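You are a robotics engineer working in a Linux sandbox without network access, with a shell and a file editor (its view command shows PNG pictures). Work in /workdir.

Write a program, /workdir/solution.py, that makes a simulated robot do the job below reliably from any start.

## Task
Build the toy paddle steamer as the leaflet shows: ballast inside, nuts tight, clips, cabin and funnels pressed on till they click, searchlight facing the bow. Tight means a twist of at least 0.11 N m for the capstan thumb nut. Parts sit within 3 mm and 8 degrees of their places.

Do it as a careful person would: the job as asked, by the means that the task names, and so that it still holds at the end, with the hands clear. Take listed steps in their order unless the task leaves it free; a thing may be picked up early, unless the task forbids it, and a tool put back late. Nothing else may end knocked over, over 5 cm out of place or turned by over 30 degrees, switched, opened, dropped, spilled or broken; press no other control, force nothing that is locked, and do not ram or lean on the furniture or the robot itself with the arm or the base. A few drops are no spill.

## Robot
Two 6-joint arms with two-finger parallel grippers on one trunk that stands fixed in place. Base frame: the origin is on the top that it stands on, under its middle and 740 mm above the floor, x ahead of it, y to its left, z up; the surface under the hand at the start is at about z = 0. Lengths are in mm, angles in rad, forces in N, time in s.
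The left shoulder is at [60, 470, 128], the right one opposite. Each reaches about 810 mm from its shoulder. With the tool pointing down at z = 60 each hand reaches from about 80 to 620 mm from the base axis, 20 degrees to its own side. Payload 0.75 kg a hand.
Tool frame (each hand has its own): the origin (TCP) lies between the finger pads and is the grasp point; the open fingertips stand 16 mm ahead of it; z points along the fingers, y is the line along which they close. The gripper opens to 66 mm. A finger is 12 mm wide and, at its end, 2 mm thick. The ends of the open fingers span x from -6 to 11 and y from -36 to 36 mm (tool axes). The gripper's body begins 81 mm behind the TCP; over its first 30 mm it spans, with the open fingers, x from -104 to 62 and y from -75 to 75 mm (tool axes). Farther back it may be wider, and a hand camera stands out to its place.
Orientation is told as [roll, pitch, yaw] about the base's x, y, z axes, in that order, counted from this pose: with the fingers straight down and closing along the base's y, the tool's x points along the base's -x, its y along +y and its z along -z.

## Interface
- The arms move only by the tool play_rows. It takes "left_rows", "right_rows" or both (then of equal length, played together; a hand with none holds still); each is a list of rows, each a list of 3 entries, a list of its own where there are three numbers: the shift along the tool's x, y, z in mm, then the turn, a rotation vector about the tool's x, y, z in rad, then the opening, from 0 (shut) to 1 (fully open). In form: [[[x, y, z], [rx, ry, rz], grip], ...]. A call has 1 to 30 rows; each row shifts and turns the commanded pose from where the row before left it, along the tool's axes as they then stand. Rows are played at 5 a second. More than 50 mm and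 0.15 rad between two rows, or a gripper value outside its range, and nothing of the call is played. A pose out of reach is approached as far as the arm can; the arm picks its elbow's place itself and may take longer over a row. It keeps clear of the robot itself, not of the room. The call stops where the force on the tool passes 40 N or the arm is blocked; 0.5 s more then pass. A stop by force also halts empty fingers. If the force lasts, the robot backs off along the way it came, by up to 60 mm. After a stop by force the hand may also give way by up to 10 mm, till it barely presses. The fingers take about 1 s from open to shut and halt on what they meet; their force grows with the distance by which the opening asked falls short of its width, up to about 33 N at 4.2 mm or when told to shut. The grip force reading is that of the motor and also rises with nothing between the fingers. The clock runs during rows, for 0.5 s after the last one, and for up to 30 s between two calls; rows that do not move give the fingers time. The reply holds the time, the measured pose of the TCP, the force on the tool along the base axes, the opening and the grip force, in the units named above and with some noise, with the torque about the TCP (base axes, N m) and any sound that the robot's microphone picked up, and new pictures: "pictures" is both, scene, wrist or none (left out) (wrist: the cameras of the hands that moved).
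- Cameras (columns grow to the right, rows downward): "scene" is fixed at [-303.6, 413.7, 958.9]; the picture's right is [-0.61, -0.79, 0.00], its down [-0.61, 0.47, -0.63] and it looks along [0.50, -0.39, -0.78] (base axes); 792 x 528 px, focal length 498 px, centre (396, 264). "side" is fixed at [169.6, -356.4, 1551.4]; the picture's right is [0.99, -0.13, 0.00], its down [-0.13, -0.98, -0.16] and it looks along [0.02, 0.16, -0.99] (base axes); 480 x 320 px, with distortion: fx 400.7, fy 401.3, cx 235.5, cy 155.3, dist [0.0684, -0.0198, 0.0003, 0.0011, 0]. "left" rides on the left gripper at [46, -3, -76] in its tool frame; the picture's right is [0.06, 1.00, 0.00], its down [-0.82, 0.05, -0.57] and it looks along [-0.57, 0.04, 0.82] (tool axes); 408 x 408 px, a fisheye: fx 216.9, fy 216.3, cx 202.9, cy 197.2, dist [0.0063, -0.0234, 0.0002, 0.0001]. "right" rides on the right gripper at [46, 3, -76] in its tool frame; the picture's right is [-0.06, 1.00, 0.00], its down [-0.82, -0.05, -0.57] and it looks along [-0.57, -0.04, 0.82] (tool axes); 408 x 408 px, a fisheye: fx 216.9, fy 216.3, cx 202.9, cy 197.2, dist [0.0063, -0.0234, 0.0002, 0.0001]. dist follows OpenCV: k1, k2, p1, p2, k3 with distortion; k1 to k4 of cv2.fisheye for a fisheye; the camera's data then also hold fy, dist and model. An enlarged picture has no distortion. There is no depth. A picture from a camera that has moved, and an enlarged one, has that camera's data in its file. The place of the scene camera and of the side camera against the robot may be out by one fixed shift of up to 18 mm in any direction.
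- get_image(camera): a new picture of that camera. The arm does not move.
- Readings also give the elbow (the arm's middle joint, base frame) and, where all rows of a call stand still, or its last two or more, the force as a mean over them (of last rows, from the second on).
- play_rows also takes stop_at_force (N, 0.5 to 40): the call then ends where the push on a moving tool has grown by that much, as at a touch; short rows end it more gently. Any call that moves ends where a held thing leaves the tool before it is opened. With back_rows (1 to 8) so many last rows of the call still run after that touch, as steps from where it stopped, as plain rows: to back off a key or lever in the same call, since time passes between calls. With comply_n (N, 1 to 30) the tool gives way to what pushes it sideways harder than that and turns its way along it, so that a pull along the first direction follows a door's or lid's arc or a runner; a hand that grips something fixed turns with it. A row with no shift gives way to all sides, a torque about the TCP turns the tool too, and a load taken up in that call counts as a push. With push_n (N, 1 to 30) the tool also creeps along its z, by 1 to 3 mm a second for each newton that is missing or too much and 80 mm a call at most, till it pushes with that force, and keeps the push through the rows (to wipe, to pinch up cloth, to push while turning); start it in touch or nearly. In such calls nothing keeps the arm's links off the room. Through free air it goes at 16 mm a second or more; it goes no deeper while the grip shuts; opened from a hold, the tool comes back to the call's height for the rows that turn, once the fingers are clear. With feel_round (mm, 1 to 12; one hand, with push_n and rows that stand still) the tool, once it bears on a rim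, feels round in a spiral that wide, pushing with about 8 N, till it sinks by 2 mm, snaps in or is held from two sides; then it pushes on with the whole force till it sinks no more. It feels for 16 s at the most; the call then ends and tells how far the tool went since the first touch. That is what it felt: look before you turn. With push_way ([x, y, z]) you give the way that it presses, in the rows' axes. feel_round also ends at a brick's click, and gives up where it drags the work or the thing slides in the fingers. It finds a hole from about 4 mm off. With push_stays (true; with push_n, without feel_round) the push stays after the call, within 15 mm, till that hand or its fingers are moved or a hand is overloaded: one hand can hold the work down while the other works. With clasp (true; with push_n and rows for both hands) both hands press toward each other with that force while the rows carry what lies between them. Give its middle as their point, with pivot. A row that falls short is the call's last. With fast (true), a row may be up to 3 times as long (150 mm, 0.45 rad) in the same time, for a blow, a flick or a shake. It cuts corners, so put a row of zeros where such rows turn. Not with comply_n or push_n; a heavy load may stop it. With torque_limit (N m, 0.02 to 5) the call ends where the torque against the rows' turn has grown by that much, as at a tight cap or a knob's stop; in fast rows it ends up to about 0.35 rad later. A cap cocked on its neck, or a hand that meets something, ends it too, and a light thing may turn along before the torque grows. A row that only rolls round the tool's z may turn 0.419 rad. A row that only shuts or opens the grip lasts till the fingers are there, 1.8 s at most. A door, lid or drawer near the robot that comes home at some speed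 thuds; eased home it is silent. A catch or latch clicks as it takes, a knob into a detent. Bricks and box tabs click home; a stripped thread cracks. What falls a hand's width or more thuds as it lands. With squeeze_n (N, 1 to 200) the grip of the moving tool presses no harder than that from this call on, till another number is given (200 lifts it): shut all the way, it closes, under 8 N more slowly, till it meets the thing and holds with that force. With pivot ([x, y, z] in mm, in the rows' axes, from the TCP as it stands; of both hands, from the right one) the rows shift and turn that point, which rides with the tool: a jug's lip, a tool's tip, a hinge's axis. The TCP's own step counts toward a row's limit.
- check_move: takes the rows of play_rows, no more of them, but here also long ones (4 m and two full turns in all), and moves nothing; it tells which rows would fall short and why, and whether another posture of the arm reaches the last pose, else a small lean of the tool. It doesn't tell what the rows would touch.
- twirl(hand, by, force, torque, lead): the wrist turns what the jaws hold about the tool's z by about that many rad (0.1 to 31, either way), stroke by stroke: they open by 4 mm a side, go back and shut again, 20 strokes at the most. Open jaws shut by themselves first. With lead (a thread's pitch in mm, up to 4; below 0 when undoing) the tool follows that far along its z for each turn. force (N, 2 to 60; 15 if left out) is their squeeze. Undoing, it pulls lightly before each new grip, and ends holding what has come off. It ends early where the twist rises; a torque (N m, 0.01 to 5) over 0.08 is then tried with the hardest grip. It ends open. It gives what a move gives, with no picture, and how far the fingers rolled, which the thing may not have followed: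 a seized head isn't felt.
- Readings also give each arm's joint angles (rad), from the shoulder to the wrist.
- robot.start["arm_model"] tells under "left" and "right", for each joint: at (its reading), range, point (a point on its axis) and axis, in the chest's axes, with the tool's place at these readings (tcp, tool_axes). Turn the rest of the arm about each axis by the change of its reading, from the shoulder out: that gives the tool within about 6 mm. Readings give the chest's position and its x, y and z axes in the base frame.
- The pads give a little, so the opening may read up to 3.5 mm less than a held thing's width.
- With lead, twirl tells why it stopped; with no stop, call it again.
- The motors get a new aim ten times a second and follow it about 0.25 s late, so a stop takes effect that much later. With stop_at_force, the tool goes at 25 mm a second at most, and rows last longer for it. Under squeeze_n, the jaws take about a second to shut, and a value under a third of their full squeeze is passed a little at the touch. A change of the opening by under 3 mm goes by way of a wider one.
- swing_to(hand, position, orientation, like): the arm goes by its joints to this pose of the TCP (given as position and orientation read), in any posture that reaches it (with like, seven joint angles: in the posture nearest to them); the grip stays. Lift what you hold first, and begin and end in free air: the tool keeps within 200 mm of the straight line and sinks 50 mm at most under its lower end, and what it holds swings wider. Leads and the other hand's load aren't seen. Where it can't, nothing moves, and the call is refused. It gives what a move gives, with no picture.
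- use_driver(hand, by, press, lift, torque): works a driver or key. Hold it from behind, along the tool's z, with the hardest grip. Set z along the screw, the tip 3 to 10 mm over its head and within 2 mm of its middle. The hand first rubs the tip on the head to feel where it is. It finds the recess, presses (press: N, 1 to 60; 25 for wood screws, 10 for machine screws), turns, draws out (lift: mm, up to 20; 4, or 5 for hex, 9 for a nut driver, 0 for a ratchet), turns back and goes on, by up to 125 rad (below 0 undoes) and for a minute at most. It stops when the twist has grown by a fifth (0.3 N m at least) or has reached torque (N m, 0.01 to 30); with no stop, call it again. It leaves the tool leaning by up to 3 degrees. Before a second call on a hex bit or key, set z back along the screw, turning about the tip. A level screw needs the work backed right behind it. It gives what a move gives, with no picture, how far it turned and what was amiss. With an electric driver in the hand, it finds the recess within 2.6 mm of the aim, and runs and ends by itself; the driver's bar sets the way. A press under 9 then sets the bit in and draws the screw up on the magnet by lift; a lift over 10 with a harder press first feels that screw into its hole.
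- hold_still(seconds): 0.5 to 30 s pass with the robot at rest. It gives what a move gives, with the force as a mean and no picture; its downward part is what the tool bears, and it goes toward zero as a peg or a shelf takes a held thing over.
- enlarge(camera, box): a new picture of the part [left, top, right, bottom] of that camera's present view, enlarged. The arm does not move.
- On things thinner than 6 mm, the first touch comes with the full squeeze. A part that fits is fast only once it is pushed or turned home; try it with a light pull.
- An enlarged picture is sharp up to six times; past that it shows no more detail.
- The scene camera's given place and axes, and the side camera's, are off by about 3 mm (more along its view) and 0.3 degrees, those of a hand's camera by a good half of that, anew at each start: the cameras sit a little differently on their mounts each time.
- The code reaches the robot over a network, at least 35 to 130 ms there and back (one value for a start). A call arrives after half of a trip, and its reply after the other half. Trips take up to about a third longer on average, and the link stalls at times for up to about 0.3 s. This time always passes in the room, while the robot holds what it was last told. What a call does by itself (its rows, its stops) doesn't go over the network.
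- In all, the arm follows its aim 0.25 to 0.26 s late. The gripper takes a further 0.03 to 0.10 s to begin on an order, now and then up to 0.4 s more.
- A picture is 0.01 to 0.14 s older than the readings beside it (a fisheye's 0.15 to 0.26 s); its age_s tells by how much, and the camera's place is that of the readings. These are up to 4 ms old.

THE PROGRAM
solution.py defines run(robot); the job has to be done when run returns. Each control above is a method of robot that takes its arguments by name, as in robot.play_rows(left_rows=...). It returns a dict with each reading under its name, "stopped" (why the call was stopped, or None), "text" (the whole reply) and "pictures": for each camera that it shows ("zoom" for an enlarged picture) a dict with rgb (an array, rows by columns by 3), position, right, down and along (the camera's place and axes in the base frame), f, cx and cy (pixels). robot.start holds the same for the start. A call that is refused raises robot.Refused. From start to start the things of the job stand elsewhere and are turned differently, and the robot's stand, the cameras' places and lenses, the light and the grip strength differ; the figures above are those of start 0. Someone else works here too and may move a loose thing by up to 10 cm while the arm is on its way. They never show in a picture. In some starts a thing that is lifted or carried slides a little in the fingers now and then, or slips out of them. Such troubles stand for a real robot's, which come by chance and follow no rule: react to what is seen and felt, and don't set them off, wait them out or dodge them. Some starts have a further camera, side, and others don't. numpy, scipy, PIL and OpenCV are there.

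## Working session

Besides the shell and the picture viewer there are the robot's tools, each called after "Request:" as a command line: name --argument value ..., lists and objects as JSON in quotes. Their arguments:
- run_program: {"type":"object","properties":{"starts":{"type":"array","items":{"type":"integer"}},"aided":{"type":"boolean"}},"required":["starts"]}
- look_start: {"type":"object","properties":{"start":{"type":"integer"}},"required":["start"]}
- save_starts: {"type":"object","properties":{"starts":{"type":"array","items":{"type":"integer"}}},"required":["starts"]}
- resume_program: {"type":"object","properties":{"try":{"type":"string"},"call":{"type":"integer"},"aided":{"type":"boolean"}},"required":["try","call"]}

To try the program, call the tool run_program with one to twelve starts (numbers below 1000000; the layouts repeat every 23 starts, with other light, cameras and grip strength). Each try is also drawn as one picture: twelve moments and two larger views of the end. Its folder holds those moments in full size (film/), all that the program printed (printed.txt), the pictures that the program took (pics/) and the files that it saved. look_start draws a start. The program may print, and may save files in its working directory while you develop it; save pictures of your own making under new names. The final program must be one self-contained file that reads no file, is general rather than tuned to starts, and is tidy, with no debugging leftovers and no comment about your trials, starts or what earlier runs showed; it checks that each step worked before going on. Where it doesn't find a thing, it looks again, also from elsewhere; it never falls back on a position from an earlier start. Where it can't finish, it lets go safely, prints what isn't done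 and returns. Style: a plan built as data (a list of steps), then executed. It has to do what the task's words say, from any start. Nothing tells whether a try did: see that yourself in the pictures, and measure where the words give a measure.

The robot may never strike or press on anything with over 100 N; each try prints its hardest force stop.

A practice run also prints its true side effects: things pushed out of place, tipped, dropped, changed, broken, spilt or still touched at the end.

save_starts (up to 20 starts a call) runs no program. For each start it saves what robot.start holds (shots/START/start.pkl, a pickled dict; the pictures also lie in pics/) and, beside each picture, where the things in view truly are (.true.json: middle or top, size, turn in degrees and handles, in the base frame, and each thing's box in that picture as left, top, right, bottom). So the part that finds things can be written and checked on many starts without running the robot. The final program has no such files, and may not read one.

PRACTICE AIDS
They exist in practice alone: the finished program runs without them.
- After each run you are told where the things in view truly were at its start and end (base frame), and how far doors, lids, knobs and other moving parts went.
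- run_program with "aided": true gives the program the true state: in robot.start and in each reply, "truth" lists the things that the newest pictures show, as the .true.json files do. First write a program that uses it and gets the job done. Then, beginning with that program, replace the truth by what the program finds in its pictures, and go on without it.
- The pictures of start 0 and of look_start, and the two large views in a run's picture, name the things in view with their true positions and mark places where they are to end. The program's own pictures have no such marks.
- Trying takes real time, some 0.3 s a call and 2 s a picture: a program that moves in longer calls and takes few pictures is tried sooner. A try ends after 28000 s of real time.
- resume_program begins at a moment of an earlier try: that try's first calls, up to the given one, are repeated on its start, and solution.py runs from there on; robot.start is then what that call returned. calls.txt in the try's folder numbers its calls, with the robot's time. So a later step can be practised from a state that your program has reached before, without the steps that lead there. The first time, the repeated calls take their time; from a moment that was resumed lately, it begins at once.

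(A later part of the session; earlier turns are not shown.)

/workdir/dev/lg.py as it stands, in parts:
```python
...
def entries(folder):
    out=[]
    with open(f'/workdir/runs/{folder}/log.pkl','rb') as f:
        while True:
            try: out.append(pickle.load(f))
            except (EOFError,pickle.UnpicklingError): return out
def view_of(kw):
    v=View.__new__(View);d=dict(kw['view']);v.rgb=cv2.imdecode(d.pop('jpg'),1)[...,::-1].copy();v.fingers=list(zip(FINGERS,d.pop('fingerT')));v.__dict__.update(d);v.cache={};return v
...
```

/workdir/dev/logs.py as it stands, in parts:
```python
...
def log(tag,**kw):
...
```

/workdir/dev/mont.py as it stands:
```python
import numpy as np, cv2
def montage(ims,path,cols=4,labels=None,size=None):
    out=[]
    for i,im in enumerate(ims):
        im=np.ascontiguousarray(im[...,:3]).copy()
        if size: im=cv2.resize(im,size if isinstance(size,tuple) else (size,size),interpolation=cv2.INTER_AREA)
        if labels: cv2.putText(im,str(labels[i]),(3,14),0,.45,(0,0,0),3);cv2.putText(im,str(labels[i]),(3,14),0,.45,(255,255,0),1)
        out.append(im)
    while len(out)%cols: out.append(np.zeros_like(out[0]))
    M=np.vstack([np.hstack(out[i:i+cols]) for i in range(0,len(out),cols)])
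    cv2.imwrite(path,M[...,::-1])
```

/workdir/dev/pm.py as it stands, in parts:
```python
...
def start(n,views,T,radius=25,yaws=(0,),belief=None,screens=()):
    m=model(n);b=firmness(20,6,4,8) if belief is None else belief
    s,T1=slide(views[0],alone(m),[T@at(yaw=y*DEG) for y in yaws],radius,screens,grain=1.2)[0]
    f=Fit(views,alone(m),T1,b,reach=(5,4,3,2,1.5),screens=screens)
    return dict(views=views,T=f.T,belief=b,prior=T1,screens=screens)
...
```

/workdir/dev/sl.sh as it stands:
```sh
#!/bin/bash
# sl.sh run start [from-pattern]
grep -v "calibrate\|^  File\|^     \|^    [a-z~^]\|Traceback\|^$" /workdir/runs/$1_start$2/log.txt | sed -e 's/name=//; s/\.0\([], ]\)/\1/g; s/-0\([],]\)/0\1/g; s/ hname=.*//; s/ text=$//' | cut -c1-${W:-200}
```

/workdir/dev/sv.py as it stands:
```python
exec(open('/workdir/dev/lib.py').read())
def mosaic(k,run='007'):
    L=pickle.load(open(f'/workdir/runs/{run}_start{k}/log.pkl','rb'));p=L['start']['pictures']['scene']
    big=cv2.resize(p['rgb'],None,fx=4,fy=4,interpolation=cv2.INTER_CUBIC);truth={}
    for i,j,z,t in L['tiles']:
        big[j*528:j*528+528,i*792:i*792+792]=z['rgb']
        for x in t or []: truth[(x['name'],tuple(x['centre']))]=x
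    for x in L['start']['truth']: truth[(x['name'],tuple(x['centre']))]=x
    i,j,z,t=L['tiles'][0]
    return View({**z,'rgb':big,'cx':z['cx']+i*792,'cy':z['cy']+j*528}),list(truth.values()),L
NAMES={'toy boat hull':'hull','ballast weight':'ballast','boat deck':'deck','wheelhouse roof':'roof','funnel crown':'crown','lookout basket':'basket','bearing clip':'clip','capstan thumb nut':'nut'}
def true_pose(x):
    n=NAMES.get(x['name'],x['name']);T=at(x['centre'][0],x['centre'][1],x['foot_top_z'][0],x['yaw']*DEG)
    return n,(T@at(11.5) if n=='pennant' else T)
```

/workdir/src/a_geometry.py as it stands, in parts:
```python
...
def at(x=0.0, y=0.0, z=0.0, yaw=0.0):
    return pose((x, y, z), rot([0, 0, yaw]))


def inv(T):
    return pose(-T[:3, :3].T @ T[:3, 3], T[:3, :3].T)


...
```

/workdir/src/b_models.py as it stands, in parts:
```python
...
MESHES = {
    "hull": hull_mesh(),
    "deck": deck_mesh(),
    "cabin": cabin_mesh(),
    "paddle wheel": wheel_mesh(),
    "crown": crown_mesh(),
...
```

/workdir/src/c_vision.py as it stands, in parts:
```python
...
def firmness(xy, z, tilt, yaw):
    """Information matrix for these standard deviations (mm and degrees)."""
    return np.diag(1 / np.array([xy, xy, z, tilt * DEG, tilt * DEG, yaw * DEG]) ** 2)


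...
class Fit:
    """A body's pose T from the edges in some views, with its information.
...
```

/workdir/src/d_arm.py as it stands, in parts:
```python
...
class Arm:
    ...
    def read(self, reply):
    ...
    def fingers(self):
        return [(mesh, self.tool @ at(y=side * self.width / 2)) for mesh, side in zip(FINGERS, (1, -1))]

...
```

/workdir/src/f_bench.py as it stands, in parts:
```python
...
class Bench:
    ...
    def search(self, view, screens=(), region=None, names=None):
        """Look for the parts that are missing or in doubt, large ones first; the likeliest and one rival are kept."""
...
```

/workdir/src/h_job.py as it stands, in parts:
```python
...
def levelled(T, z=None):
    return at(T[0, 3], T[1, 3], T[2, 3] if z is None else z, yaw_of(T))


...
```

```bash
cd /workdir; cat src/d_arm.py
```

```text
# ---------------------------------------------------------------- arms

STIFFNESS = np.array([160.0, 200.0, 400.0, 58.0, 145.0, 14.0]) * 1000   # N mm per rad, joint by joint
SLACK = np.array([1.8, 16.0, 6.0, 1.5, 2.2, 2.0]) / 1000                # half of each joint's friction band, rad
OFFSET_SPREAD = np.array([1.0, 2.0, 2.0, 3.0, 3.0, 3.0]) * DEG          # how far the joints may be from their readings
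FULL_OPENING = 66.0
BEARING = 14.0   # N of upward force that friction alone does not show


class Trouble(Exception):
    """A step cannot go on as planned."""


class NoWay(Trouble):
    """The arm has not moved, as it finds no clear way."""


class Lost(Trouble):
    """The part has left the fingers."""


class Listening:
    """The robot, with a count of the snap fits that its microphone has heard take and come loose."""

    def __init__(self, robot):
        self.robot, self.start, self.snaps, self.pops = robot, robot.start, 0, 0

    def call(self, control, **arguments):
        try:
            reply = getattr(self.robot, control)(**arguments)
        except self.robot.Refused as refusal:
            raise Trouble(f"the robot refuses: {refusal}") from refusal
        heard = " ".join(line for line in reply.get("text", "").splitlines() if line.startswith("heard"))
        self.snaps += heard.count("snap")
        self.pops += heard.count("pop")
        return reply

    def picture(self, camera, box=None):
        if box is None:
            return self.call("get_image", camera=camera)["pictures"][camera]
        return self.call("enlarge", camera=camera, box=box)["pictures"]["zoom"]


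def turned(axis, angles):
    c, s = np.cos(angles), np.sin(angles)
    R = np.zeros(np.shape(angles) + (3, 3))
    i, j = (axis + 1) % 3, (axis + 2) % 3
    R[..., axis, axis], R[..., i, i], R[..., j, j], R[..., j, i], R[..., i, j] = 1, c, c, s, -s
    return R


class Chain:
    """Base turn, two links and a roll-pitch-roll wrist. All joints at zero point straight up."""

    def __init__(self, model, chest, tool):
        used = [i for i, axis in enumerate(model["axis"]) if norm(np.array(axis)) > 0.5]
        points = apply(chest, np.array(model["point"])[used])
        self.shoulder = points[1]
        self.upper, self.fore = norm(points[2] - points[1]), norm(points[4] - points[2])
        self.hand = norm(apply(chest, model["tcp"]) - points[4])
        rest = np.array(model["at"])[used]
        signs = np.sign(np.sum(self.jacobian(self.solve(tool))[3:].T * np.array(model["axis"])[used], axis=1))
        q = self.solve(tool, signs * rest)
        limits = q[:, None] + signs[:, None] * (np.array(model["range"])[used] - rest[:, None])
        self.low, self.high = limits.min(axis=1), limits.max(axis=1)
        self.joints = lambda readings: q + signs * (np.array(readings)[used] - rest)

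    def frames(self, q):
        """Each joint's axes after its turn, and the elbow, wrist and tool points."""
        axes = [turned(2, q[..., 0])]
        for i, axis in enumerate((1, 1, 2, 1, 2), 1):
            axes.append(axes[-1] @ turned(axis, q[..., i]))
        elbow = self.shoulder + self.upper * axes[1][..., 2]
        wrist = elbow + self.fore * axes[2][..., 2]
        return axes, elbow, wrist, wrist + self.hand * axes[5][..., 2]

    def forward(self, q):
        axes, _, _, tip = self.frames(q)
        T = np.zeros(q.shape[:-1] + (4, 4))
        T[..., :3, :3], T[..., :3, 3], T[..., 3, 3] = axes[5], tip, 1
        return T

    def jacobian(self, q, point=None):
        axes, elbow, wrist, tip = self.frames(q)
        spins = np.array([R[:, k] for R, k in zip(axes, (2, 1, 1, 2, 1, 2))])
        pivots = np.array([self.shoulder, self.shoulder, elbow, wrist, wrist, wrist])
        return np.c_[np.cross(spins, (tip if point is None else point) - pivots), spins].T

    def solve(self, T, near=None):
        """Joint angles for tool poses, elbow up; not a number where they are out of reach."""
        w = T[..., :3, 3] - self.hand * T[..., :3, 2] - self.shoulder
        cosine = (np.sum(w ** 2, axis=-1) - self.upper ** 2 - self.fore ** 2) / (2 * self.upper * self.fore)
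        bend = np.where(np.abs(cosine) < 1, np.arccos(np.clip(cosine, -1, 1)), np.nan)
        turn = np.arctan2(w[..., 1], w[..., 0])
        lean = (np.arctan2(np.hypot(w[..., 0], w[..., 1]), w[..., 2])
                - np.arctan2(self.fore * np.sin(bend), self.upper + self.fore * cosine))
        R = np.swapaxes(turned(2, turn) @ turned(1, lean + bend), -1, -2) @ T[..., :3, :3]
        q = np.stack([turn, lean, bend, np.arctan2(R[..., 1, 2], R[..., 0, 2]),
                      np.arccos(np.clip(R[..., 2, 2], -1, 1)), np.arctan2(R[..., 2, 1], -R[..., 2, 0])], axis=-1)
        return q if near is None else near + wrap(q - near)

    def room(self, q):
        """How far the joints are from their limits and from stretched postures, in rad; below 0 if beyond."""
        room = np.minimum(q - np.maximum(self.low, [-2.1, -9, 0.3, -1.6, 0.2, -9]),
                          np.minimum(self.high, [2.1, 9, 9, 1.6, 9, 9]) - q).min(axis=-1)
        return np.nan_to_num(room, nan=-1.0)

    def elbow_corners(self, q):
        """Two points at the upper arm's far end, which stands out behind the elbow."""
        axes, elbow, _, _ = self.frames(q)
        return elbow[..., None, :] + np.array([[-59, 25, -12], [-59, -25, -12]]) @ np.swapaxes(axes[1], -1, -2)


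def between(A, B, count):
    """Poses along the straight way from A to B, without A."""
    step = gap(A, B)
    return np.array([nudged(A, step * k / count) for k in range(1, count + 1)])


class Arm:
    """One arm. Poses and joint angles are the true ones as far as the offsets are known."""

    def __init__(self, robot, side):
        self.robot, self.side, start = robot, side, robot.start
        chest = pose(start["chest position"], np.array(start["chest axes"]).T)
        self.chain = Chain(start["arm_model"][side], chest, self.told_pose(start))
        self.lens = View(start["pictures"][side])
        self.told_mount = inv(self.told_pose(start)) @ self.lens.T
        self.mount = self.told_mount.copy()
        self.offsets = np.zeros(6)
        self.opening, self.wood = 1.0, None
        self.read(start)
        self.forget_aim()

    def told_pose(self, reply):
        axes = Rotation.from_euler("xyz", reply[self.side + "_orientation"]).as_matrix() @ DOWNWARD
        return pose(reply[self.side + "_position"], axes)

    def read(self, reply):
        angles = self.chain.joints(reply[self.side + "_joint angles"])
        solved = self.chain.solve(self.told_pose(reply), angles)
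        self.told = solved if np.all(np.abs(solved - angles) < 0.05) else angles
        self.width = reply[self.side + "_gripper_width"]
        self.force = np.array(reply.get(self.side + "_mean force", reply[self.side + "_force"]))
        self.twist = -self.told_pose(reply)[:3, 2] @ reply[self.side + "_wrist_torque"]
        self.reply = reply  # dev
        trace(self)  # dev

    @property
    def q(self):
        return self.told + self.offsets

    @property
    def tool(self):
        return self.chain.forward(self.q)

    def wound_up(self):
        """How far the motors' aim lies beyond the first three joints, from the force they report."""
        wrist = self.chain.frames(self.told)[2]
        return -self.chain.jacobian(self.told, wrist)[:3].T @ self.force / STIFFNESS

    def forget_aim(self):
        """After a stop the motors' aim is no longer the one sent: reckon it anew."""
        self.aim = self.told + self.wound_up()
        self.edges = np.array([-SLACK, SLACK])
        self.heading = np.zeros(6)

    def send(self, aims, rest=1, **options):
        """Play the motors' aims, one a row where the row limits allow it. Returns why it stopped, if it did."""
        rows, before = [], self.chain.forward(self.aim)
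        for T in self.chain.forward(np.array(aims)):
            step = gap(before, T)
            count = int(max(norm(step[:3]) / 49, norm(step[3:]) / 0.147)) + 1
            for after in between(before, T, count):
                row = inv(before) @ after
                rows.append([row[:3, 3].tolist(), rotvec(row).tolist(), self.opening])
                before = after
        return self.play(rows, aims[-1], rest, **options)

    def roll(self, angle, pace=0.41, rest=2, **options):
        """Turn the last joint alone, by at most the pace a row."""
        count = int(abs(angle) / pace) + 1
        self.heading[5] = np.sign(angle)
        rows = [[[0, 0, 0], [0, 0, angle / count], self.opening]] * count
        return self.play(rows, self.aim + angle * np.eye(6)[5], rest, **options)

    def play(self, rows, aim, rest, **options):
        rows = rows + [[[0, 0, 0], [0, 0, 0], self.opening]] * rest
        for first in range(0, len(rows), 30):
            reply = self.robot.call("play_rows", **{self.side + "_rows": rows[first:first + 30]}, **options)
            self.aim = np.array(aim)
            self.read(reply)
            if reply["stopped"]:
                self.forget_aim()
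                return reply["stopped"]
        if np.any(np.abs(self.aim - self.told - self.wound_up()) > 0.15):
            self.forget_aim()
        return None

    def follow(self, path, rest=1, free=True):
        """Go along joint angles, always aiming past them by the friction that is in the way."""
        path, start = np.array(path) - self.offsets, self.told
        heading, lead, aims, turns = self.heading, self.aim - self.told, [], np.zeros(6, bool)
        moving = np.zeros(6, bool)
        for before, after in zip([start, *path], path):
            ahead = (after if len(path) > 12 else path[-1]) - before
            now = np.abs(ahead) > 0.0003
            turns = np.where(now, np.sign(ahead) != heading, turns) | (turns & (len(path) <= 12))
            heading = np.where(now, np.sign(ahead), heading)
            lead = np.where(now, np.where(heading > 0, self.edges[1], self.edges[0]), lead)
            moving |= now
            if not aims and turns.any():
                aims.append(start + lead)
            aims.append(after + lead)
        self.heading = heading
        stopped = self.send(aims, rest)
        if free and not stopped and self.heading.any() and self.force[2] < BEARING:
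            self.learn_friction(moving, turns & (np.abs(path[-1] - start) < 0.06))
        return stopped

    def learn_friction(self, moved, turned_back):
        """A joint that has just moved rests at one edge of its friction band."""
        for j in np.flatnonzero(moved):
            this = int(self.heading[j] > 0)
            change = self.aim[j] - self.told[j] - self.edges[this, j]
            width = self.edges[1, j] - self.edges[0, j] + self.heading[j] * change * turned_back[j]
            self.edges[this, j] += change
            self.edges[1 - this, j] = self.edges[this, j] - self.heading[j] * np.clip(width, 0.6 * SLACK[j], 3 * SLACK[j])

    def line(self, T, speed=150.0, rest=2, free=True):
        step = gap(self.tool, T)
        count = int(max(norm(step[:3]), 300 * norm(step[3:])) / (0.2 * speed)) + 1
        path = self.chain.solve(between(self.tool, T, count), self.q)
        if self.chain.room(path[-1]) < -0.1 or np.isnan(path).any():
            raise Trouble("a pose is out of reach")
        return self.follow(path, rest, free)

    def settle(self, T, within=1.2, speed=60.0, tries=3):
        """Bring the tool to a pose, correcting until the readings agree or it bears on something."""
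        for _ in range(tries):
            if self.line(T, speed, rest=3):
                raise Trouble("the arm was stopped on its way")
            miss = gap(self.tool, T)
            if self.force[2] > BEARING:
                return self.ease()
            if max(norm(miss[:3]), 80 * norm(miss[3:])) < within:
                break

    def rise(self, height):
        """Go straight up, or by the shoulder where the arm cannot."""
        try:
            self.line(lifted(self.tool, height), speed=80)
        except Trouble:
            self.dip(self.tool[:3, 3], -height)

    def wrist_turn(self, point, step):
        """The turns of the wrist's joints that shift a point of the tool in x and y and turn the tool about z."""
        return np.r_[0, 0, 0, np.linalg.solve(self.chain.jacobian(self.q, point)[[0, 1, 5], 3:], step)]

    def nudge(self, point, step, free=True):
        """A fine correction by the wrist alone, whose joints have the least friction."""
        return self.follow([self.q + self.wrist_turn(point, step)], 3, free)

    def relax(self):
        """Take the aim of the shoulder and elbow into the middle of their friction, where they do not creep."""
        middle = self.told + self.edges.mean(axis=0)
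        self.send([self.aim + (middle - self.aim) * [0, 1, 0.5, 0, 0, 0]], rest=2)

    def way_down(self, point):
        """How a point of the tool moves per mm that it sinks when the shoulder alone turns, and that turn."""
        swing = self.chain.jacobian(self.q, point)[:3, 1]
        return swing / -swing[2], -1 / swing[2]

    def dip(self, point, depth, straight_after=np.inf, rest=3):
        """Lower or raise a point of the tool by the shoulder alone: with the other joints at rest it strays least.

        Past a given depth the wrist makes up for the shoulder's arc.
        """
        way, turn = self.way_down(point)
        sunk = np.linspace(0, depth, int(abs(depth) / 4) + 2)
        aims = self.aim + np.maximum(sunk - straight_after, 0)[:, None] * self.wrist_turn(point, [-way[0], -way[1], 0])
        edge = self.told[1] + self.edges[int(depth > 0), 1]
        aims[:, 1] = (max(edge, self.aim[1]) if depth > 0 else edge) + sunk * turn
        self.heading[1] = np.sign(depth)
        return self.send(aims, rest)

    def wiggle(self, point, angle):
        """Turn to and fro about the upright through a point, so that a part bearing on a rim can slide in."""
        turn = self.wrist_turn(point, [0, 0, angle])
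        self.heading = np.zeros(6)
        return self.send([self.aim + share * turn for share in (0.5, 1, 1, 0, -1, -1, 0, 0.6, 0, -0.3, 0)], rest=3)

    def pressing(self, point, force):
        """The motors' aim at which the tool, resting as it is, pushes with a force at a point."""
        lead = self.chain.jacobian(self.q, point)[:3].T @ force / STIFFNESS
        return self.told + self.edges.mean(axis=0) + lead + np.clip(lead, -SLACK, SLACK)

    def press(self, point, newtons, rest=3):
        self.heading = np.zeros(6)
        return self.send(np.linspace(self.aim, self.pressing(point, -newtons * UP), 5)[1:], rest)

    def ease(self):
        """Stop pushing, and stay."""
        self.heading = np.zeros(6)
        self.send(np.linspace(self.aim, self.told + self.edges.mean(axis=0), 3)[1:])

    def grip(self, width, **options):
        self.opening = float(np.clip(width / FULL_OPENING, 0, 1))
        self.send([self.aim], **options)

    def camera(self, q=None):
        return self.chain.forward(self.q if q is None else q) @ self.mount

    def fingers(self):
        return [(mesh, self.tool @ at(y=side * self.width / 2)) for mesh, side in zip(FINGERS, (1, -1))]

    def links(self, q):
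        """Rough bodies of the whole arm, which hide the table from the fixed camera."""
        axes, elbow, _, tip = self.chain.frames(q)
        origins = self.chain.shoulder, self.chain.shoulder, elbow, tip
        return [(mesh, pose(origin, axes[k])) for mesh, origin, k in zip(LINKS, origins, (0, 1, 2, 5))]

    def placed(self, picture):
        view = View(picture, self.wood)
        view.told = self.chain.solve(view.T @ inv(self.told_mount), self.told)
        if not np.all(np.abs(view.told - self.told) < 0.05):
            view.told = self.told
        view.T, view.fingers = self.camera(view.told + self.offsets), self.fingers()
        return view

    def look(self, points=None, margin=6.0):
        """A picture of the hand's camera: the whole of it, or enlarged round some points."""
        self.lens.T = self.camera()
        box = None if points is None else self.lens.box(points, margin)
        whole = box is None or box[2] - box[0] > 0.75 * self.lens.size[0]
        return self.placed(self.robot.picture(self.side, None if whole else box))
```

```bash
cd /workdir; grep -H "plan name" runs/*_start*/log.txt | awk '{for(i=1;i<=NF;i++) if($i ~ /^cost=/){c=substr($i,6)+0; if(c>25) print}}' | sed 's/runs.//; s/.log.txt:#[0-9]* t[0-9]* c[0-9]* plan name=/ /' | awk '{k=$1 $2; if(!(k in s)){s[k]=1; print}}' | cut -c1-170 | tail -40; cat dev/p1.py
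```

```text
012_start0 ballast cost=4144.63 lean=50.0 yaw=180.0 side=left at=[-3.08,-8.14,3.4] relay=[170.0,80.0,0.0]
013_start1 ballast cost=921.3 lean=40.0 yaw=180.0 side=right at=[665.51,-401.98,-11.41] relay=[130.0,70.0,0.0]
013_start4 ballast cost=27.41 lean=0.0 yaw=180.0 side=left at=[116.87,261.85,-7.3] relay=None
014_start1 ballast cost=30.29 lean=40.0 yaw=180.0 side=left at=[261.66,306.18,-3.06] relay=[200.0,140.0,0.0]
021_start1 ballast cost=25.69 lean=10.0 yaw=0.0 side=left at=[260.6,305.07,-1.35] relay=None
021_start2 ballast cost=80.75 lean=20.0 yaw=180.0 side=left at=[122.49,198.54,-9.62] relay=None
023_start15 ballast cost=30.59 lean=-30.0 yaw=180.0 side=left at=[349.33,354.16,-2.87] relay=None
023_start16 ballast cost=28.98 lean=-30.0 yaw=0.0 side=left at=[300.19,415.53,-2.77] relay=None
023_start9 roof cost=30.41 lean=-40.0 yaw=90.0 side=right at=[242.74,-304.85,-1.49] relay=[200.0,80.0,0.0]
024_start19 searchlight cost=45.54 lean=-40.0 yaw=270.0 side=right at=[103.13,-616.2,-0.81] relay=[430.0,-400.0,4.0]
024_start19 pennant cost=120.82 lean=0.0 yaw=0.0 side=right at=[616.93,-333.42,0.26] relay=None
024_start29 clip cost=34.46 lean=-10.0 yaw=90.0 side=left at=[260.36,166.42,23.08] relay=None
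024_start33 clip cost=465.53 lean=-20.0 yaw=270.0 side=right at=[272.68,-139.31,0.28] relay=None
025_start32 roof cost=27.62 lean=20.0 yaw=270.0 side=right at=[242.34,-304.25,-1.37] relay=None
025_start35 ballast cost=31.14 lean=10.0 yaw=180.0 side=left at=[164.63,62.15,-9.78] relay=None
025_start36 clip cost=162.27 lean=0.0 yaw=90.0 side=left at=[612.86,337.71,-0.16] relay=None
# offline planner check on saved layouts, using the mosaic detections
exec(open('/workdir/dev/sv.py').read())
import types,time
def log(tag,**kw):
    if tag=='plan': OUT.append(f"{kw['name'][:5]}:{kw['side'][0]}{kw['cost']:.0f}"+(f"/{kw['lean']:.0f}" if kw['lean'] else '')+('>' if kw['relay'] is not None else ''))
for k in map(int,sys.argv[1:]):
    OUT=[];S=pickle.load(open(f'shots/{k}/start.pkl','rb'));job=Builder(types.SimpleNamespace(start=S));B=job.bench;seen={}
    for f in glob.glob(f'shots/{k}/pics/*.true.json'):
        for x in json.load(open(f))['things']: seen[(x['name'],tuple(x['centre']))]=x
    B.things=[Thing(*true_pose(x)) for x in seen.values()];job.hull=B.named('hull')[0];job.hull.place=at();job.fitted['hull']=job.hull
    sc=View(S['pictures']['scene']);sc.balance()
    for name,m in (("leaflet",(600,0)),("hull tray",(330,330)),("fittings tray",(330,-370))): B.things+=hunt(sc,name,B.things,region=(np.array(m),200))[:1]
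    for t in B.things: t.score=1
    tr=B.named('fittings tray')[0];B.walls=tr.T[:2,3]+ALCOVE;B.things+=[Thing('funnel',tr.T@at(35,y,4)) for y in(96,32)];B.bare[:]=True
    rng=np.random.default_rng(k)
    for name in PARTS:
        while len(B.named(name))<KINDS[name].count:
            p=np.array([rng.uniform(50,560),rng.uniform(-600,600),0])
            if B.side_room(p[None],None)[0]>MESHES[name].radius+15 and (name!='cabin' or p[1]<0): B.things.append(Thing(name,at(p[0],p[1],floor_level(p,B.things),rng.uniform(-3,3))))
    t0=time.time()
    for step in PLAN:
        for _ in range(3):
            try: thing,arm,g,relay=job.plan(step,[t for t in B.loose() if t.name==step.name])
            except Trouble as e: OUT.append('FAIL');thing=[t for t in B.loose() if t.name==step.name][0];break
            if relay is None: break
            thing.T=relay
        thing.place=job.fitted[step.on].place@step.seat;thing.T=job.hull.T@thing.place;job.fitted[step.label]=thing
    print(k,job.hull.T[:2,3],round(yaw_of(job.hull.T)/DEG),f'{time.time()-t0:.0f}s',' '.join(OUT))
```

```bash
cd /workdir; python3 - <<'E'
import re,glob,collections
seen={}
for f in sorted(glob.glob('runs/02[1-5]_start*/log.txt')):
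    s=int(re.search(r'start(\d+)',f).group(1)); first=collections.OrderedDict(); step=None
    for l in open(f):
        m=re.match(r'== step (\d+)',l)
        if m: step=int(m.group(1))
        m=re.search(r'plan name=(.*) cost=([\d.]+) lean=(\S+) yaw=(\S+) side=(\w+) at=\[(.*?)\] relay=(\S+)',l)
        if m and step not in first: first[step]=(m.group(1),float(m.group(2)),[round(float(x)) for x in m.group(6).split(',')],m.group(7)!='None')
    seen.setdefault(s,{}).update(first)
for s in sorted(seen,key=lambda s:(s%23,s)):
    print(s%23,s,' '.join(f"{n[:5]}({p[0]},{p[1]})c{c:.0f}" for n,c,p,r in seen[s].values() if p[0]>530 or abs(p[1])>580 or p[0]<90))
E
```

```text
0 0 clip(72,132)c0 nut(62,-61)c5 nut(52,228)c9
0 46 clip(72,133)c0 nut(61,-63)c3 nut(55,229)c9 cabin(565,-367)c0 wheel(395,-598)c0 baske(538,-510)c2
1 1 clip(575,312)c0
1 24 clip(578,310)c1 nut(573,409)c8 searc(560,-271)c2 baske(561,-429)c0 penna(85,-226)c0
2 2 clip(74,302)c1
2 25 clip(73,298)c1 roof(601,-259)c3 baske(621,-334)c1
3 3 
3 26 nut(52,316)c9 roof(664,-301)c19 searc(79,-301)c4
4 27 nut(20,309)c10 wheel(585,-372)c1 crown(602,-305)c5 roof(32,-312)c1
5 5 paddl(43,214)c0 nut(548,310)c0
5 28 paddl(45,215)c0 nut(548,310)c0 roof(623,-360)c0 baske(636,-266)c5
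6 6 
6 29 crown(63,-200)c1 penna(582,-250)c1
7 7 wheel(591,-342)c0
7 30 wheel(595,-342)c2 roof(572,-489)c0
8 8 wheel(160,-615)c0 crown(632,-411)c1 roof(554,-372)c1 searc(322,-660)c2 baske(222,-600)c0
8 31 clip(64,265)c5 wheel(161,-621)c0 crown(633,-409)c1 roof(557,-372)c0 searc(324,-659)c2 baske(221,-600)c0
9 9 balla(543,363)c2 wheel(598,-345)c13
9 32 balla(546,363)c1 wheel(599,-347)c11
10 10 wheel(678,-296)c5
10 33 wheel(683,-288)c5
11 11 nut(563,307)c8 wheel(349,-616)c0 roof(592,-509)c3 searc(589,-333)c13
11 34 nut(560,307)c0 wheel(354,-614)c0 roof(593,-502)c3 searc(586,-331)c8
12 12 cabin(552,-255)c2
12 35 cabin(556,-253)c2 wheel(670,-284)c23
13 13 
13 36 clip(613,338)c162
14 14 nut(83,69)c0 cabin(566,-496)c0 wheel(614,-342)c2 penna(306,-598)c0
14 37 nut(84,70)c0 cabin(559,-493)c0 wheel(609,-343)c2 penna(296,-597)c0
15 15 paddl(38,290)c0 nut(534,409)c0 roof(627,-221)c11
15 38 paddl(40,291)c0 nut(534,408)c0 roof(624,-220)c6
16 16 
16 39 
17 17 clip(549,377)c0 nut(615,293)c13 crown(545,-207)c1
18 18 roof(566,-300)c2 searc(594,-409)c10
19 19 wheel(600,-410)c1 roof(384,-647)c1 searc(110,-608)c13 penna(617,-333)c121
```

```bash
cd /workdir; cat dev/ed.py; grep -n "\.width\b" src/*.py | grep -v "arm.width\|self.width" | cut -c1-170; grep -n "\.yaws" src/*.py | cut -c1-170; cat src/c_vision.py | sed -n 150,379p
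```

```text
def edit(p,*pairs):
    p='/workdir/'+p;s=open(p).read()
    for a,b in pairs:
        if isinstance(a,tuple):
            i=s.index(a[0]);j=s.index(a[1],i) if a[1] else len(s);s=s[:i]+b+s[j:]
        else:
            assert s.count(a)==1,(p,a,s.count(a));s=s.replace(a,b)
    open(p,'w').write(s)
src/b_models.py:183:PARTS = [name for name, kind in KINDS.items() if kind.width]
src/f_bench.py:42:    return min(KINDS[name].width + (8 if name == "ballast" else 11), FULL_OPENING)
src/h_job.py:72:        if self.held and self.holder.width < KINDS[self.held.name].width - 6.5:
src/b_models.py:158:        self.width, self.height, self.deep, self.yaws = width, height, deep, np.array(yaws) * DEG
src/f_bench.py:170:        grasps = np.array([[grasp_pose(name, yaw, lean) for yaw in KINDS[name].yaws] for lean in leans])
src/i_build.py:24:        alike = np.abs(wrap(kind.yaws[:, None] - kind.yaws, period)) < 0.01
src/i_build.py:27:        return total[lean, yaw], LEANS[lean], kind.yaws[yaw]
    values = cv2.remap(image, rows[..., 0], rows[..., 1], cv2.INTER_LINEAR, borderMode=cv2.BORDER_REPLICATE)
    return values.reshape((-1,) + image.shape[2:])[:count].reshape(pixels.shape[:-1] + image.shape[2:])


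class Outline:
    """Points on the edges of posed bodies that a view can see, with their pixels and normals."""

    def __init__(self, view, bodies, screens=(), count=350):
        eye = view.T[:3, 3]
        start, run, piece, dent, rounding = [], [], [], [], []
        for mesh, T in bodies:
            sight = apply(inv(T), eye) - mesh.start
            left, right = np.sum(sight * mesh.left, axis=1) > 0, np.sum(sight * mesh.right, axis=1) > 0
            drawn = np.flatnonzero((left != right) | (mesh.sharp & left))
            start.append(apply(T, mesh.start[drawn]))
            run.append(mesh.run[drawn] @ T[:3, :3].T)
            piece.append(drawn)
            core = mesh.core[drawn]
            flank = unit(np.cross(sight[drawn], mesh.run[drawn]))
            flank *= -np.sign(np.sum(flank * core, axis=1))[:, None]
            dent.append((core + np.where((left != right)[drawn, None], flank, -unit(core))) @ T[:3, :3].T)
            rounding.append(np.full((len(drawn), 1), mesh.rounding))
        start, run, piece, dent, rounding = (np.concatenate(v) for v in (start, run, piece, dent, rounding))
        a, b = view.project(start), view.project(start + run)
        length = norm(b - a) * (view.shows(a, -20) & view.shows(b, -20))
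        total = np.r_[0, np.cumsum(length)]
        self.spacing = max(total[-1] / count, 2.0)
        marks = np.arange(self.spacing / 2, total[-1], self.spacing)
        i = np.searchsorted(total, marks) - 1
        part = (marks - total[i]) / length[i]
        points = start[i] + run[i] * part[:, None]
        rounded = points + dent[i] * rounding[i]
        pixels = view.project(rounded)
        seen = view.shows(pixels)
        for mesh, T in list(screens) + list(bodies):
            back = inv(T)
            seen[seen] = ~mesh.hides(apply(back, eye), apply(back, points[seen]))
        self.points, self.pixels = rounded[seen], pixels[seen]
        self.piece, self.part, self.dent = piece[i][seen], part[seen], dent[i][seen]
        self.along = unit(b - a)[i][seen]
        self.normals = self.along[:, ::-1] * [1, -1]

    def sides(self):
        """Which of eight ways each point faces, away from the middle."""
        outward = self.normals * np.sign(np.sum(self.normals * (self.pixels - self.pixels.mean(axis=0)), axis=1))[:, None]
        return np.round(np.arctan2(outward[:, 1], outward[:, 0]) * 4 / PI).astype(int) % 8

    def contrasts(self, view, reach):
        """Offsets along each normal, and strengths, of the picture's strongest edges there."""
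        steps = np.arange(-reach - 2, reach + 3)
        line = self.pixels[:, None] + self.normals[:, None] * steps[None, :, None]
        tones = sum(sample(view.tones, line + self.along[:, None] * k) for k in (-1.5, 0, 1.5)) / 3
        slope = norm(tones[:, 2:] - tones[:, :-2])
        before, here, after = slope[:, :-2], slope[:, 1:-1], slope[:, 2:]
        peak = here * ((here >= before) & (here > after))
        offset = steps[2:-2] + 0.5 * (before - after) / np.minimum(before - 2 * here + after, -1e-6)
        best = np.argsort(-peak, axis=1)[:, :4]
        return np.take_along_axis(offset, best, 1), np.take_along_axis(peak, best, 1)


def edge_weight(strength):
    return strength ** 2 / (strength ** 2 + 0.07 ** 2)


def pull(offsets, strengths, moved, blur):
    """Softly match each outline point to its edges: where it is drawn to, and how firmly."""
    like = edge_weight(strengths) * np.sqrt(strengths / (strengths.max(axis=1, keepdims=True) + 1e-9))
    like = like * np.exp(-0.5 * np.minimum(((offsets - moved[:, None]) / blur) ** 2, 60))
    total = like.sum(axis=1)
    return np.sum(like * offsets, axis=1) / (total + 1e-12), total / (total + 0.25)


def motion_rows(view, outline, origin):
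    """How far each outline point moves along its normal per step of its body about the origin."""
    grad = np.stack([np.sum((view.project(outline.points + 0.01 * e) - outline.pixels) * outline.normals, axis=1)
                     for e in np.eye(3)], axis=1) / 0.01
    return np.c_[grad, np.cross(outline.points - origin, grad)]


def firmness(xy, z, tilt, yaw):
    """Information matrix for these standard deviations (mm and degrees)."""
    return np.diag(1 / np.array([xy, xy, z, tilt * DEG, tilt * DEG, yaw * DEG]) ** 2)


def firmness_in(frame, origin, spreads):
    """Information about a body's origin, from standard deviations (mm and degrees) in another frame."""
    A = np.kron(np.eye(2), frame[:3, :3].T)
    A[:3, 3:] = frame[:3, :3].T @ np.cross(np.eye(3), frame[:3, 3] - origin).T
    A /= (np.array(spreads) * [1, 1, 1, DEG, DEG, DEG])[:, None]
    return A.T @ A


class Fit:
    """A body's pose T from the edges in some views, with its information.

    support is the share of the outline that the pictures bear out; all_round weighs each of its sides alike.
    """

    def __init__(self, views, bodies, T, belief, prior=None, screens=(), reach=(3.0, 1.5, 0.8), count=350):
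        prior = T if prior is None else prior
        self.support, self.all_round, self.seen, self.information = 0.0, 0.0, 0, np.zeros((6, 6))
        for width in reach:
            parts, sides = [], []
            for view in views:
                outline = Outline(view, [(mesh, T @ local) for mesh, local in bodies], screens, count)
                if len(outline.points) >= 8:
                    scale = view.scale(outline.points[np.argmin(norm(outline.points - view.T[:3, 3]))])
                    pixels = int(np.clip(np.ceil(width * scale), 3, 30))
                    parts.append((motion_rows(view, outline, T[:3, 3]), *outline.contrasts(view, pixels), pixels,
                                  np.hypot(0.35, 0.15 * scale), min(outline.spacing / 12, 1.0)))
                    sides.append(outline.sides())
            if not parts:
                break
            step, away = np.zeros(6), gap(T, prior)
            for share in (0.5, 0.4, 0.3, 0.25, 0.2, 0.2):
                H, g, matches = np.zeros((6, 6)), np.zeros(6), []
                for J, offsets, strengths, pixels, noise, worth in parts:
                    aim, weight = pull(offsets, strengths, J @ step, max(share * pixels, 2 * noise))
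                    matches.append(weight)
                    weight = weight * worth / noise ** 2
                    H += J.T @ (J * weight[:, None])
                    g += J.T @ (weight * aim)
                step = np.linalg.solve(H + belief, g + belief @ away)
            T = nudged(T, step)
            matches = np.concatenate(matches)
            self.support, self.seen, self.information = float(matches.mean() / 0.8), len(matches), H
            sides = np.concatenate(sides)
            shares = [matches[sides == side] for side in range(8)]
            self.all_round = float(np.mean([share.mean() for share in shares if len(share) > 0.02 * len(sides)]) / 0.8)
        self.T = T


def alone(mesh):
    return [(mesh, np.eye(4))]


def edge_maps(view):
    """Edge strength in eight directions."""
    if "edges" not in view.cache:
        gx, gy = (cv2.Sobel(view.tones, cv2.CV_32F, *order) / 4 for order in ((1, 0), (0, 1)))
        xx, xy, yy = (np.sum(a * b, axis=2) for a, b in ((gx, gx), (gx, gy), (gy, gy)))
        view.cache["edges"] = maps = []
        for c, s in np.float32(circle(1, 16)[:8]):
            facing = np.maximum(c * c * xx + 2 * c * s * xy + s * s * yy, 0)
            maps.append(cv2.GaussianBlur(edge_weight(np.sqrt(facing)) * (facing / (xx + yy + 1e-9)) ** 3, (0, 0), 0.7))
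    return view.cache["edges"]


def facing_spots(view, mesh, T, count):
    """Points on a body's faces that are turned to the camera, with their paints."""
    sight = unit(apply(inv(T), view.T[:3, 3]) - mesh.spots)
    chosen = np.flatnonzero(np.sum(sight * mesh.spot_normals, axis=1) > np.linspace(0, 7, len(sight)) % 1)[:count]
    return apply(T, mesh.spots[chosen]), mesh.spot_paint[chosen]


def in_sight(view, points, screens):
    seen = view.shows(view.project(points), 1)
    for mesh, T in screens:
        back = inv(T)
        seen[seen] = ~mesh.hides(apply(back, view.T[:3, 3]), apply(back, points[seen]))
    return seen


def paint_match(view, mesh, T, screens=()):
    """How well the picture shows the body's paints, and which share of the body is in sight."""
    points, paints = facing_spots(view, mesh, T, 80)
    seen = in_sight(view, points, screens)
    if not seen.any():
        return 0.0, 0.0
    pixels, paints = view.project(points[seen]), paints[seen]
    total = sum(sample(view.paint(name), pixels[paints == name]).sum() for name in set(paints))
    return float(total / len(pixels)), float(seen.mean())


def flag_turned(view, T, screens, span):
    """The pennant's pose T, turned about its tube by up to span degrees to where the picture shows its flag."""
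    turns = np.arange(-span, span + 1) * DEG
    points = np.array([apply(T @ at(yaw=turn), FLAG) for turn in turns])
    tube = Mesh(peg("red", 6.5, 0, 18))
    seen = in_sight(view, points.reshape(-1, 3), list(screens) + [(tube, T)]).reshape(len(turns), -1)
    red = np.mean(seen * (sample(view.paint("red"), view.project(points)) - 0.4), axis=1)
    return T @ at(yaw=turns[np.argmax(np.convolve(red, [1, 2, 3, 2, 1], "same") - 0.5 * np.abs(turns))])


def spill(view, mesh, T, paint):
    """How much of the picture just outside the body has this paint too."""
    pixels = view.project(apply(T, mesh.points))
    ways = circle(1, 32)
    halo = pixels[np.argmax(pixels @ ways.T, axis=0)] + ways * 3 * view.scale(T[:3, 3])
    return float(sample(view.paint(paint), (halo + np.roll(halo, 1, axis=0)) / 2).mean())


def slide(view, mesh, poses, radius, peaks=1, rivals=1):
    """Slide poses level by up to radius (mm). For each peak of edge and paint match, the best (score, pose)."""
    middle, grain = apply(poses[0], mesh.middle), max(mesh.radius / 25, 0.8)
    view = view.crop(middle, radius + mesh.radius).shrunk(grain * view.scale(middle))
    r = int(min(radius * view.scale(middle), 100)) + 1
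    maps = dict(enumerate(edge_maps(view)), **{name: view.paint(name) for name in set(mesh.spot_paint)})
    maps = {key: np.pad(image, 2 * r) for key, image in maps.items()}

    def mean_shifted(keys, pixels):
        inside = view.shows(pixels, -r)
        cells = np.round(pixels[inside]).astype(int) + r
        return sum((maps[key][v:v + 2 * r + 1, u:u + 2 * r + 1] for key, (u, v) in zip(keys[inside], cells)),
                   np.zeros((2 * r + 1, 2 * r + 1), np.float32)) / max(len(cells), 0.6 * len(pixels), 8)

    wide = copy.copy(view)
    wide.centre, wide.size = view.centre + r, view.size + 2 * r
    scores = []
    for T in poses:
        outline = Outline(wide, [(mesh, T)], count=120)
        bins = np.round(np.arctan2(outline.normals[:, 1], outline.normals[:, 0]) * 8 / PI).astype(int) % 8
        points, paints = facing_spots(view, mesh, T, 40)
        scores.append(mean_shifted(bins, outline.pixels - r) * (0.2 + 0.8 * mean_shifted(paints, view.project(points))))
    scores, found = np.array(scores), []
    near = int(min(0.5 * mesh.radius, 30) * view.scale(middle)) + 1
    for _ in range(peaks):
        v, u = np.unravel_index(np.argmax(scores.max(axis=0)), scores.shape[1:])
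        low = np.maximum([v - near, u - near], 0)
        patch, rank = scores[:, low[0]:v + near + 1, low[1]:u + near + 1], []
        best = patch.max(axis=(1, 2))
        tops = np.flatnonzero((best >= np.roll(best, 1)) & (best >= np.roll(best, -1)))
        for k in tops[np.argsort(-best[tops])][:rivals]:
            moved = (low + np.unravel_index(np.argmax(patch[k]), patch[k].shape))[::-1] - r
            centre = apply(poses[k], mesh.middle)
            shift = view.on_level(view.project(centre) + moved, centre[2]) - centre
            rank.append((float(best[k]), pose(poses[k][:3, 3] + shift, poses[k][:3, :3])))
        found.append(rank)
        patch[:] = 0
    return found
```

```bash
cd /workdir; W=150 dev/sl.sh 025 39 | awk '/== step 15/,/== step 16/' | grep -v "trim\|held" | head -50; cat dev/lib.py | head -30
```

```text
== step 15 roof call 1026 t 1543 cpu 56
#406 t1543 c1026 plan roof cost=2.29 lean=-20 yaw=0 side=right at=[473.76,-458.11,-1.78] relay=None
#407 t1548 c1028 locate roof score=0.83 moved=[0.9,-0.68,-1.95,0,0.04,-0.01]
#408 t1553 c1032 close roof score=0.88 moved=[0.37,0.3,0.56,0,0,0]
#409 t1560 c1036 grip roof width=42.9 miss=[0.44,0.63,0.16,0,0,0] shift=[-0.1,0.1,0,0,0,0]
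#410 t1562 c1037 route spare=-2.06 start=[0.03,0.33,1.84,-0.01,0.63,0.01] goal=[1.12,0.85,0.68,0.17,1.3,-0.46] side=right
#411 t1568 c1039 boat support=0.71 moved=[1.55,11.61,0.62,-0.02,-0.02,-0.01]
#412 t1570 c1041 boat support=0.73 moved=[0.38,13.42,0.21,0,0,0.01]
#413 t1572 c1043 boat support=0.75 moved=[-1.51,-12.06,-0.49,0,0.02,0.01]
#414 t1574 c1045 boat support=0.78 moved=[1.16,1.29,0.33,0,-0.02,-0.02]
#416 t1574 c1046 mouth wheelhouse support=0.49 seen=170 moved=[0.25,2.09,0.74,-0.02,0,0.01]
#418 t1578 c1049 mouth wheelhouse support=0.38 seen=164 moved=[0.81,-0.26,2.16,-0.02,0,0]
#420 t1597 c1062 dip roof miss=[-0.39,0.08,3.55,-0.56,0.01,-0.02]
#421 t1601 c1064 dip roof miss=[0.38,-0.11,0.51,-0.66,0.23,-0.23]
#422 t1606 c1067 dip roof miss=[0.28,-0.24,0.38,-0.64,0.45,-0.44]
#423 t1611 c1071 boat support=0.75 moved=[0.04,4.77,0.81,0,0,-0.02]
#425 t1611 c1072 mouth wheelhouse support=0.45 seen=177 moved=[0.18,0.9,0.49,0,0,0.02]
#427 t1616 c1076 mouth wheelhouse support=0.5 seen=158 moved=[0.57,-1.84,1.67,-0.04,0,0.03]
#429 t1623 c1081 dip roof miss=[1.55,-0.93,-1.55,-0.86,-0.41,0.08]
#430 t1627 c1083 dip roof miss=[3.58,-0.45,-1.26,-0.49,-0.15,-0.22]
#431 t1632 c1086 dip roof miss=[4.5,-1.61,-0.78,-0.31,-0.48,-0.55]
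#432 t1637 c1090 boat support=0.77 moved=[0.02,2.01,0.17,0.01,0.01,0.04]
#434 t1637 c1091 mouth wheelhouse support=0.47 seen=189 moved=[0.29,0.69,-0.2,0.01,0,0]
#436 t1642 c1095 mouth wheelhouse support=0.48 seen=161 moved=[-0.04,-1.28,-0.28,-0.01,0,0]
#438 t1654 c1103 dip roof miss=[0.06,-0.56,-0.5,-0.73,0.34,0.01]
#439 t1657 c1105 dip roof miss=[1.02,-1.38,-0.6,-0.32,0.49,-0.2]
#440 t1663 c1108 dip roof miss=[0.92,-1.54,-0.38,-0.33,0.33,-0.14]
#441 t1667 c1112 boat support=0.71 moved=[-0.39,-3.85,-0.34,0,0.01,0]
#443 t1667 c1113 mouth wheelhouse support=0.41 seen=230 moved=[0.77,-3.57,3.19,-0.01,-0.01,0]
#445 t1674 c1117 mouth wheelhouse support=0.41 seen=114 moved=[-0.17,-0.31,0.22,0,0,-0.01]
#447 t1682 c1123 dip roof miss=[0.68,1.3,-0.31,-0.06,1.22,0.35]
   TEXT heard: pop play_rows 1124
#448 t1686 c1125 dip roof miss=[2.02,0.76,-0.56,0.26,1.21,-0.2]
#449 t1692 c1128 dip roof miss=[2.8,0.53,0.14,0.17,1.32,-0.59]
#450 t1696 c1132 boat support=0.77 moved=[0.22,-0.97,0.54,0,0,0]
#452 t1696 c1133 mouth wheelhouse support=0.41 seen=216 moved=[0.92,-1.91,3.48,0,0,-0.01]
#454 t1700 c1136 mouth wheelhouse support=0.43 seen=151 moved=[0.3,0.36,0.17,-0.01,0,-0.01]
#456 t1711 c1144 dip roof miss=[1.89,-1.04,-0.99,0.62,0.46,0.1]
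#457 t1715 c1146 dip roof miss=[2.64,-1.14,-1.11,0.75,0.67,-0.1]
#458 t1720 c1149 dip roof miss=[3.88,-1.68,-0.47,1.14,0.44,0.12]
#459 t1725 c1153 boat support=0.77 moved=[0.34,-0.12,-0.49,0,0,-0.01]
#461 t1725 c1154 mouth wheelhouse support=0.43 seen=202 moved=[0.82,-0.37,3.96,-0.04,0,0]
#463 t1730 c1158 mouth wheelhouse support=0.41 seen=157 moved=[0.22,0.17,0.97,-0.02,0,0]
#465 t1740 c1165 dip roof miss=[2.51,-0.28,2.61,0.75,0.2,-0.1]
#466 t1743 c1167 dip roof miss=[2.56,0.17,-1.16,0.37,0.58,-0.32]
#467 t1749 c1170 dip roof miss=[0.43,1.04,-1.19,0.08,0.7,-0.23]
#468 t1753 c1174 boat support=0.71 moved=[-0.27,-14.4,0.38,0,0,0.01]
#469 t1755 c1176 boat support=0.82 moved=[0.2,0.11,-0.71,0,-0.01,0.01]
#471 t1755 c1177 mouth wheelhouse support=0.73 seen=213 moved=[0.43,-0.36,0.21,0,0,-0.01]
#473 t1762 c1182 mouth wheelhouse support=0.79 seen=152 moved=[0.36,-0.01,0.39,-0.01,0,-0.01]
import sys,pickle,json,glob,os
sys.path.insert(0,'/workdir/dev')
for _f in sorted(glob.glob('/workdir/src/*.py')): exec(compile(open(_f).read(),_f,'exec'))
from mont import montage
log=trace=lambda *a,**k:None
np.set_printoptions(precision=2,suppress=True,linewidth=170)
def loadpic(path):
    d=json.load(open(path.replace('.png','.json')));d['rgb']=cv2.imread(path)[...,::-1].copy();return View(d)
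def draw(view,bodies,screens=(),k=1,im=None,col=(0,255,0),count=900):
    if im is None: im=cv2.resize(np.ascontiguousarray(view.rgb),None,fx=k,fy=k,interpolation=cv2.INTER_CUBIC)
    o=Outline(view,bodies,screens,count)
    for u,v in (o.pixels+.5)*k-.5:
        u=int(round(u));v=int(round(v))
        if 0<=v<im.shape[0] and 0<=u<im.shape[1]: im[v,u]=col
    return im
def ortho(view,T,x0,x1,y0,y1,z,res=.25,grid=10):
    X,Y=np.meshgrid(np.arange(x0,x1,res),np.arange(y1,y0,-res))
    uv=view.project(apply(T,np.stack([X,Y,np.full_like(X,z)],-1))).astype(np.float32)
    im=cv2.remap(np.ascontiguousarray(view.rgb),uv[...,0],uv[...,1],cv2.INTER_CUBIC)
    if grid:
        for x in range(int(np.ceil(x0/grid))*grid,int(x1),grid):
            for y in range(int(np.ceil((y0+1)/grid))*grid,int(y1),grid):
                cv2.circle(im,(int((x-x0)/res),int((y1-y)/res)),1 if (x%50 or y%50) else 3,(255,255,255),-1)
    return im
```

```bash
cd /workdir; cat > dev/k2.py <<'E'
import sys,time
exec(open('/workdir/dev/lg.py').read().split("if __name__")[0])
def match(view,T,things,held,names,reach=(5,3,2,1.2,0.8)):
    base=[(MESHES[n],p) for n,p in things if n in names]
    screens=[(MESHES[n],T@p) for n,p in things if n not in names]+view.fingers+held
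    f=Fit([view],base,T,firmness(8,2,.35,2),levelled(T,0),screens,reach,600)
    return f.support*min(f.seen/60,1),f.T
OLD=("hull","deck","cabin");NEW=OLD+("wheelhouse","roof","funnel","life ring","nut","clip");NEW2=OLD+("wheelhouse","roof","funnel")
E=entries(sys.argv[1])
for n in map(int,sys.argv[2:]):
    kw=E[n][1];v=view_of(kw);H=[T for nm,T,s in kw['things'] if nm=='hull'][0];things=[(nm,inv(H)@T) for nm,T,s in kw['things']]
    nxt=next(k for t,k in E[n+1:] if t in('held','seat'))
    held=[]
    if 'tool' in nxt:
        held=[(MESHES[nxt['name']],v.fingers[0][1]@inv(view_of(nxt).fingers[0][1])@nxt['T'])]
    for label,names in (('old',OLD),('new2',NEW2),('new',NEW)):
        t0=time.time();out=[]
        for x in range(-24,25,6):
            s,T=match(v,kw['T']@at(x),things,held,names);out.append(f"{(inv(kw['T'])@T)[0,3]:4.0f}:{s:.2f}")
        print(n,label.ljust(4),' '.join(out),f'{(time.time()-t0)/9:.2f}s')
E
python3 dev/k2.py 025_start39 411 412 414 423 441 469
```

```text
411 old   -25:0.36  -21:0.33  -15:0.32    1:0.44    3:0.48    6:0.64   16:0.76    7:0.64   27:0.52 0.03s
411 new2  -21:0.39  -21:0.45  -21:0.40   -5:0.39   -2:0.44   14:0.61   10:0.78   10:0.70   11:0.60 0.05s
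411 new   -19:0.42  -18:0.42  -15:0.41  -14:0.38    1:0.48   14:0.65    9:0.80    9:0.75   21:0.52 0.04s
412 old   -25:0.59  -20:0.52   -4:0.52   -3:0.63   -3:0.59    2:0.71    0:0.72   24:0.81   23:0.82 0.03s
412 new2  -25:0.50  -22:0.44   -7:0.41   -8:0.40    5:0.40    7:0.49   15:0.58   24:0.74   24:0.84 0.04s
412 new   -24:0.49  -19:0.44   -6:0.40   -7:0.44    6:0.44    7:0.50   23:0.64   24:0.77   23:0.84 0.04s
414 old   -29:0.45  -14:0.46  -14:0.47   -6:0.50   -1:0.77   -5:0.69   16:0.80   13:0.75   26:0.66 0.04s
414 new2  -22:0.41  -15:0.40  -13:0.39   -6:0.41    4:0.59   17:0.77   13:0.86   13:0.77   19:0.71 0.04s
414 new   -17:0.42  -15:0.41  -15:0.38   -3:0.45    2:0.51   10:0.73   12:0.86   12:0.78   19:0.70 0.04s
423 old   -25:0.55  -12:0.48   -8:0.46   -8:0.52   -3:0.62   -0:0.72   17:0.78   17:0.78   18:0.76 0.04s
423 new2  -32:0.48  -15:0.38  -12:0.40   -7:0.39    3:0.49    1:0.58   18:0.73   16:0.79   17:0.75 0.04s
423 new   -26:0.48  -15:0.37  -12:0.44  -11:0.40    4:0.50    2:0.60   17:0.79   18:0.79   17:0.79 0.04s
441 old   -24:0.52  -18:0.68  -18:0.67   -4:0.71   -7:0.75   -0:0.75   15:0.80   15:0.80   20:0.76 0.04s
441 new2  -28:0.45  -27:0.43  -16:0.48   -8:0.49    2:0.60   13:0.75   15:0.77   14:0.76   20:0.60 0.05s
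441 new   -28:0.47  -24:0.44  -19:0.49  -10:0.43    5:0.61   13:0.77   15:0.75   15:0.75   20:0.60 0.05s
469 old   -22:0.37  -16:0.42  -15:0.60   -8:0.80   -0:0.83    5:0.71    5:0.67   18:0.55   13:0.50 0.03s
469 new2  -25:0.33  -20:0.43   -9:0.48   -4:0.57    1:0.78   -1:0.73    6:0.65   14:0.47   20:0.48 0.04s
469 new   -24:0.39  -22:0.46    0:0.54   -1:0.60   -1:0.81   -1:0.77    0:0.64   20:0.46   21:0.44 0.05s
```

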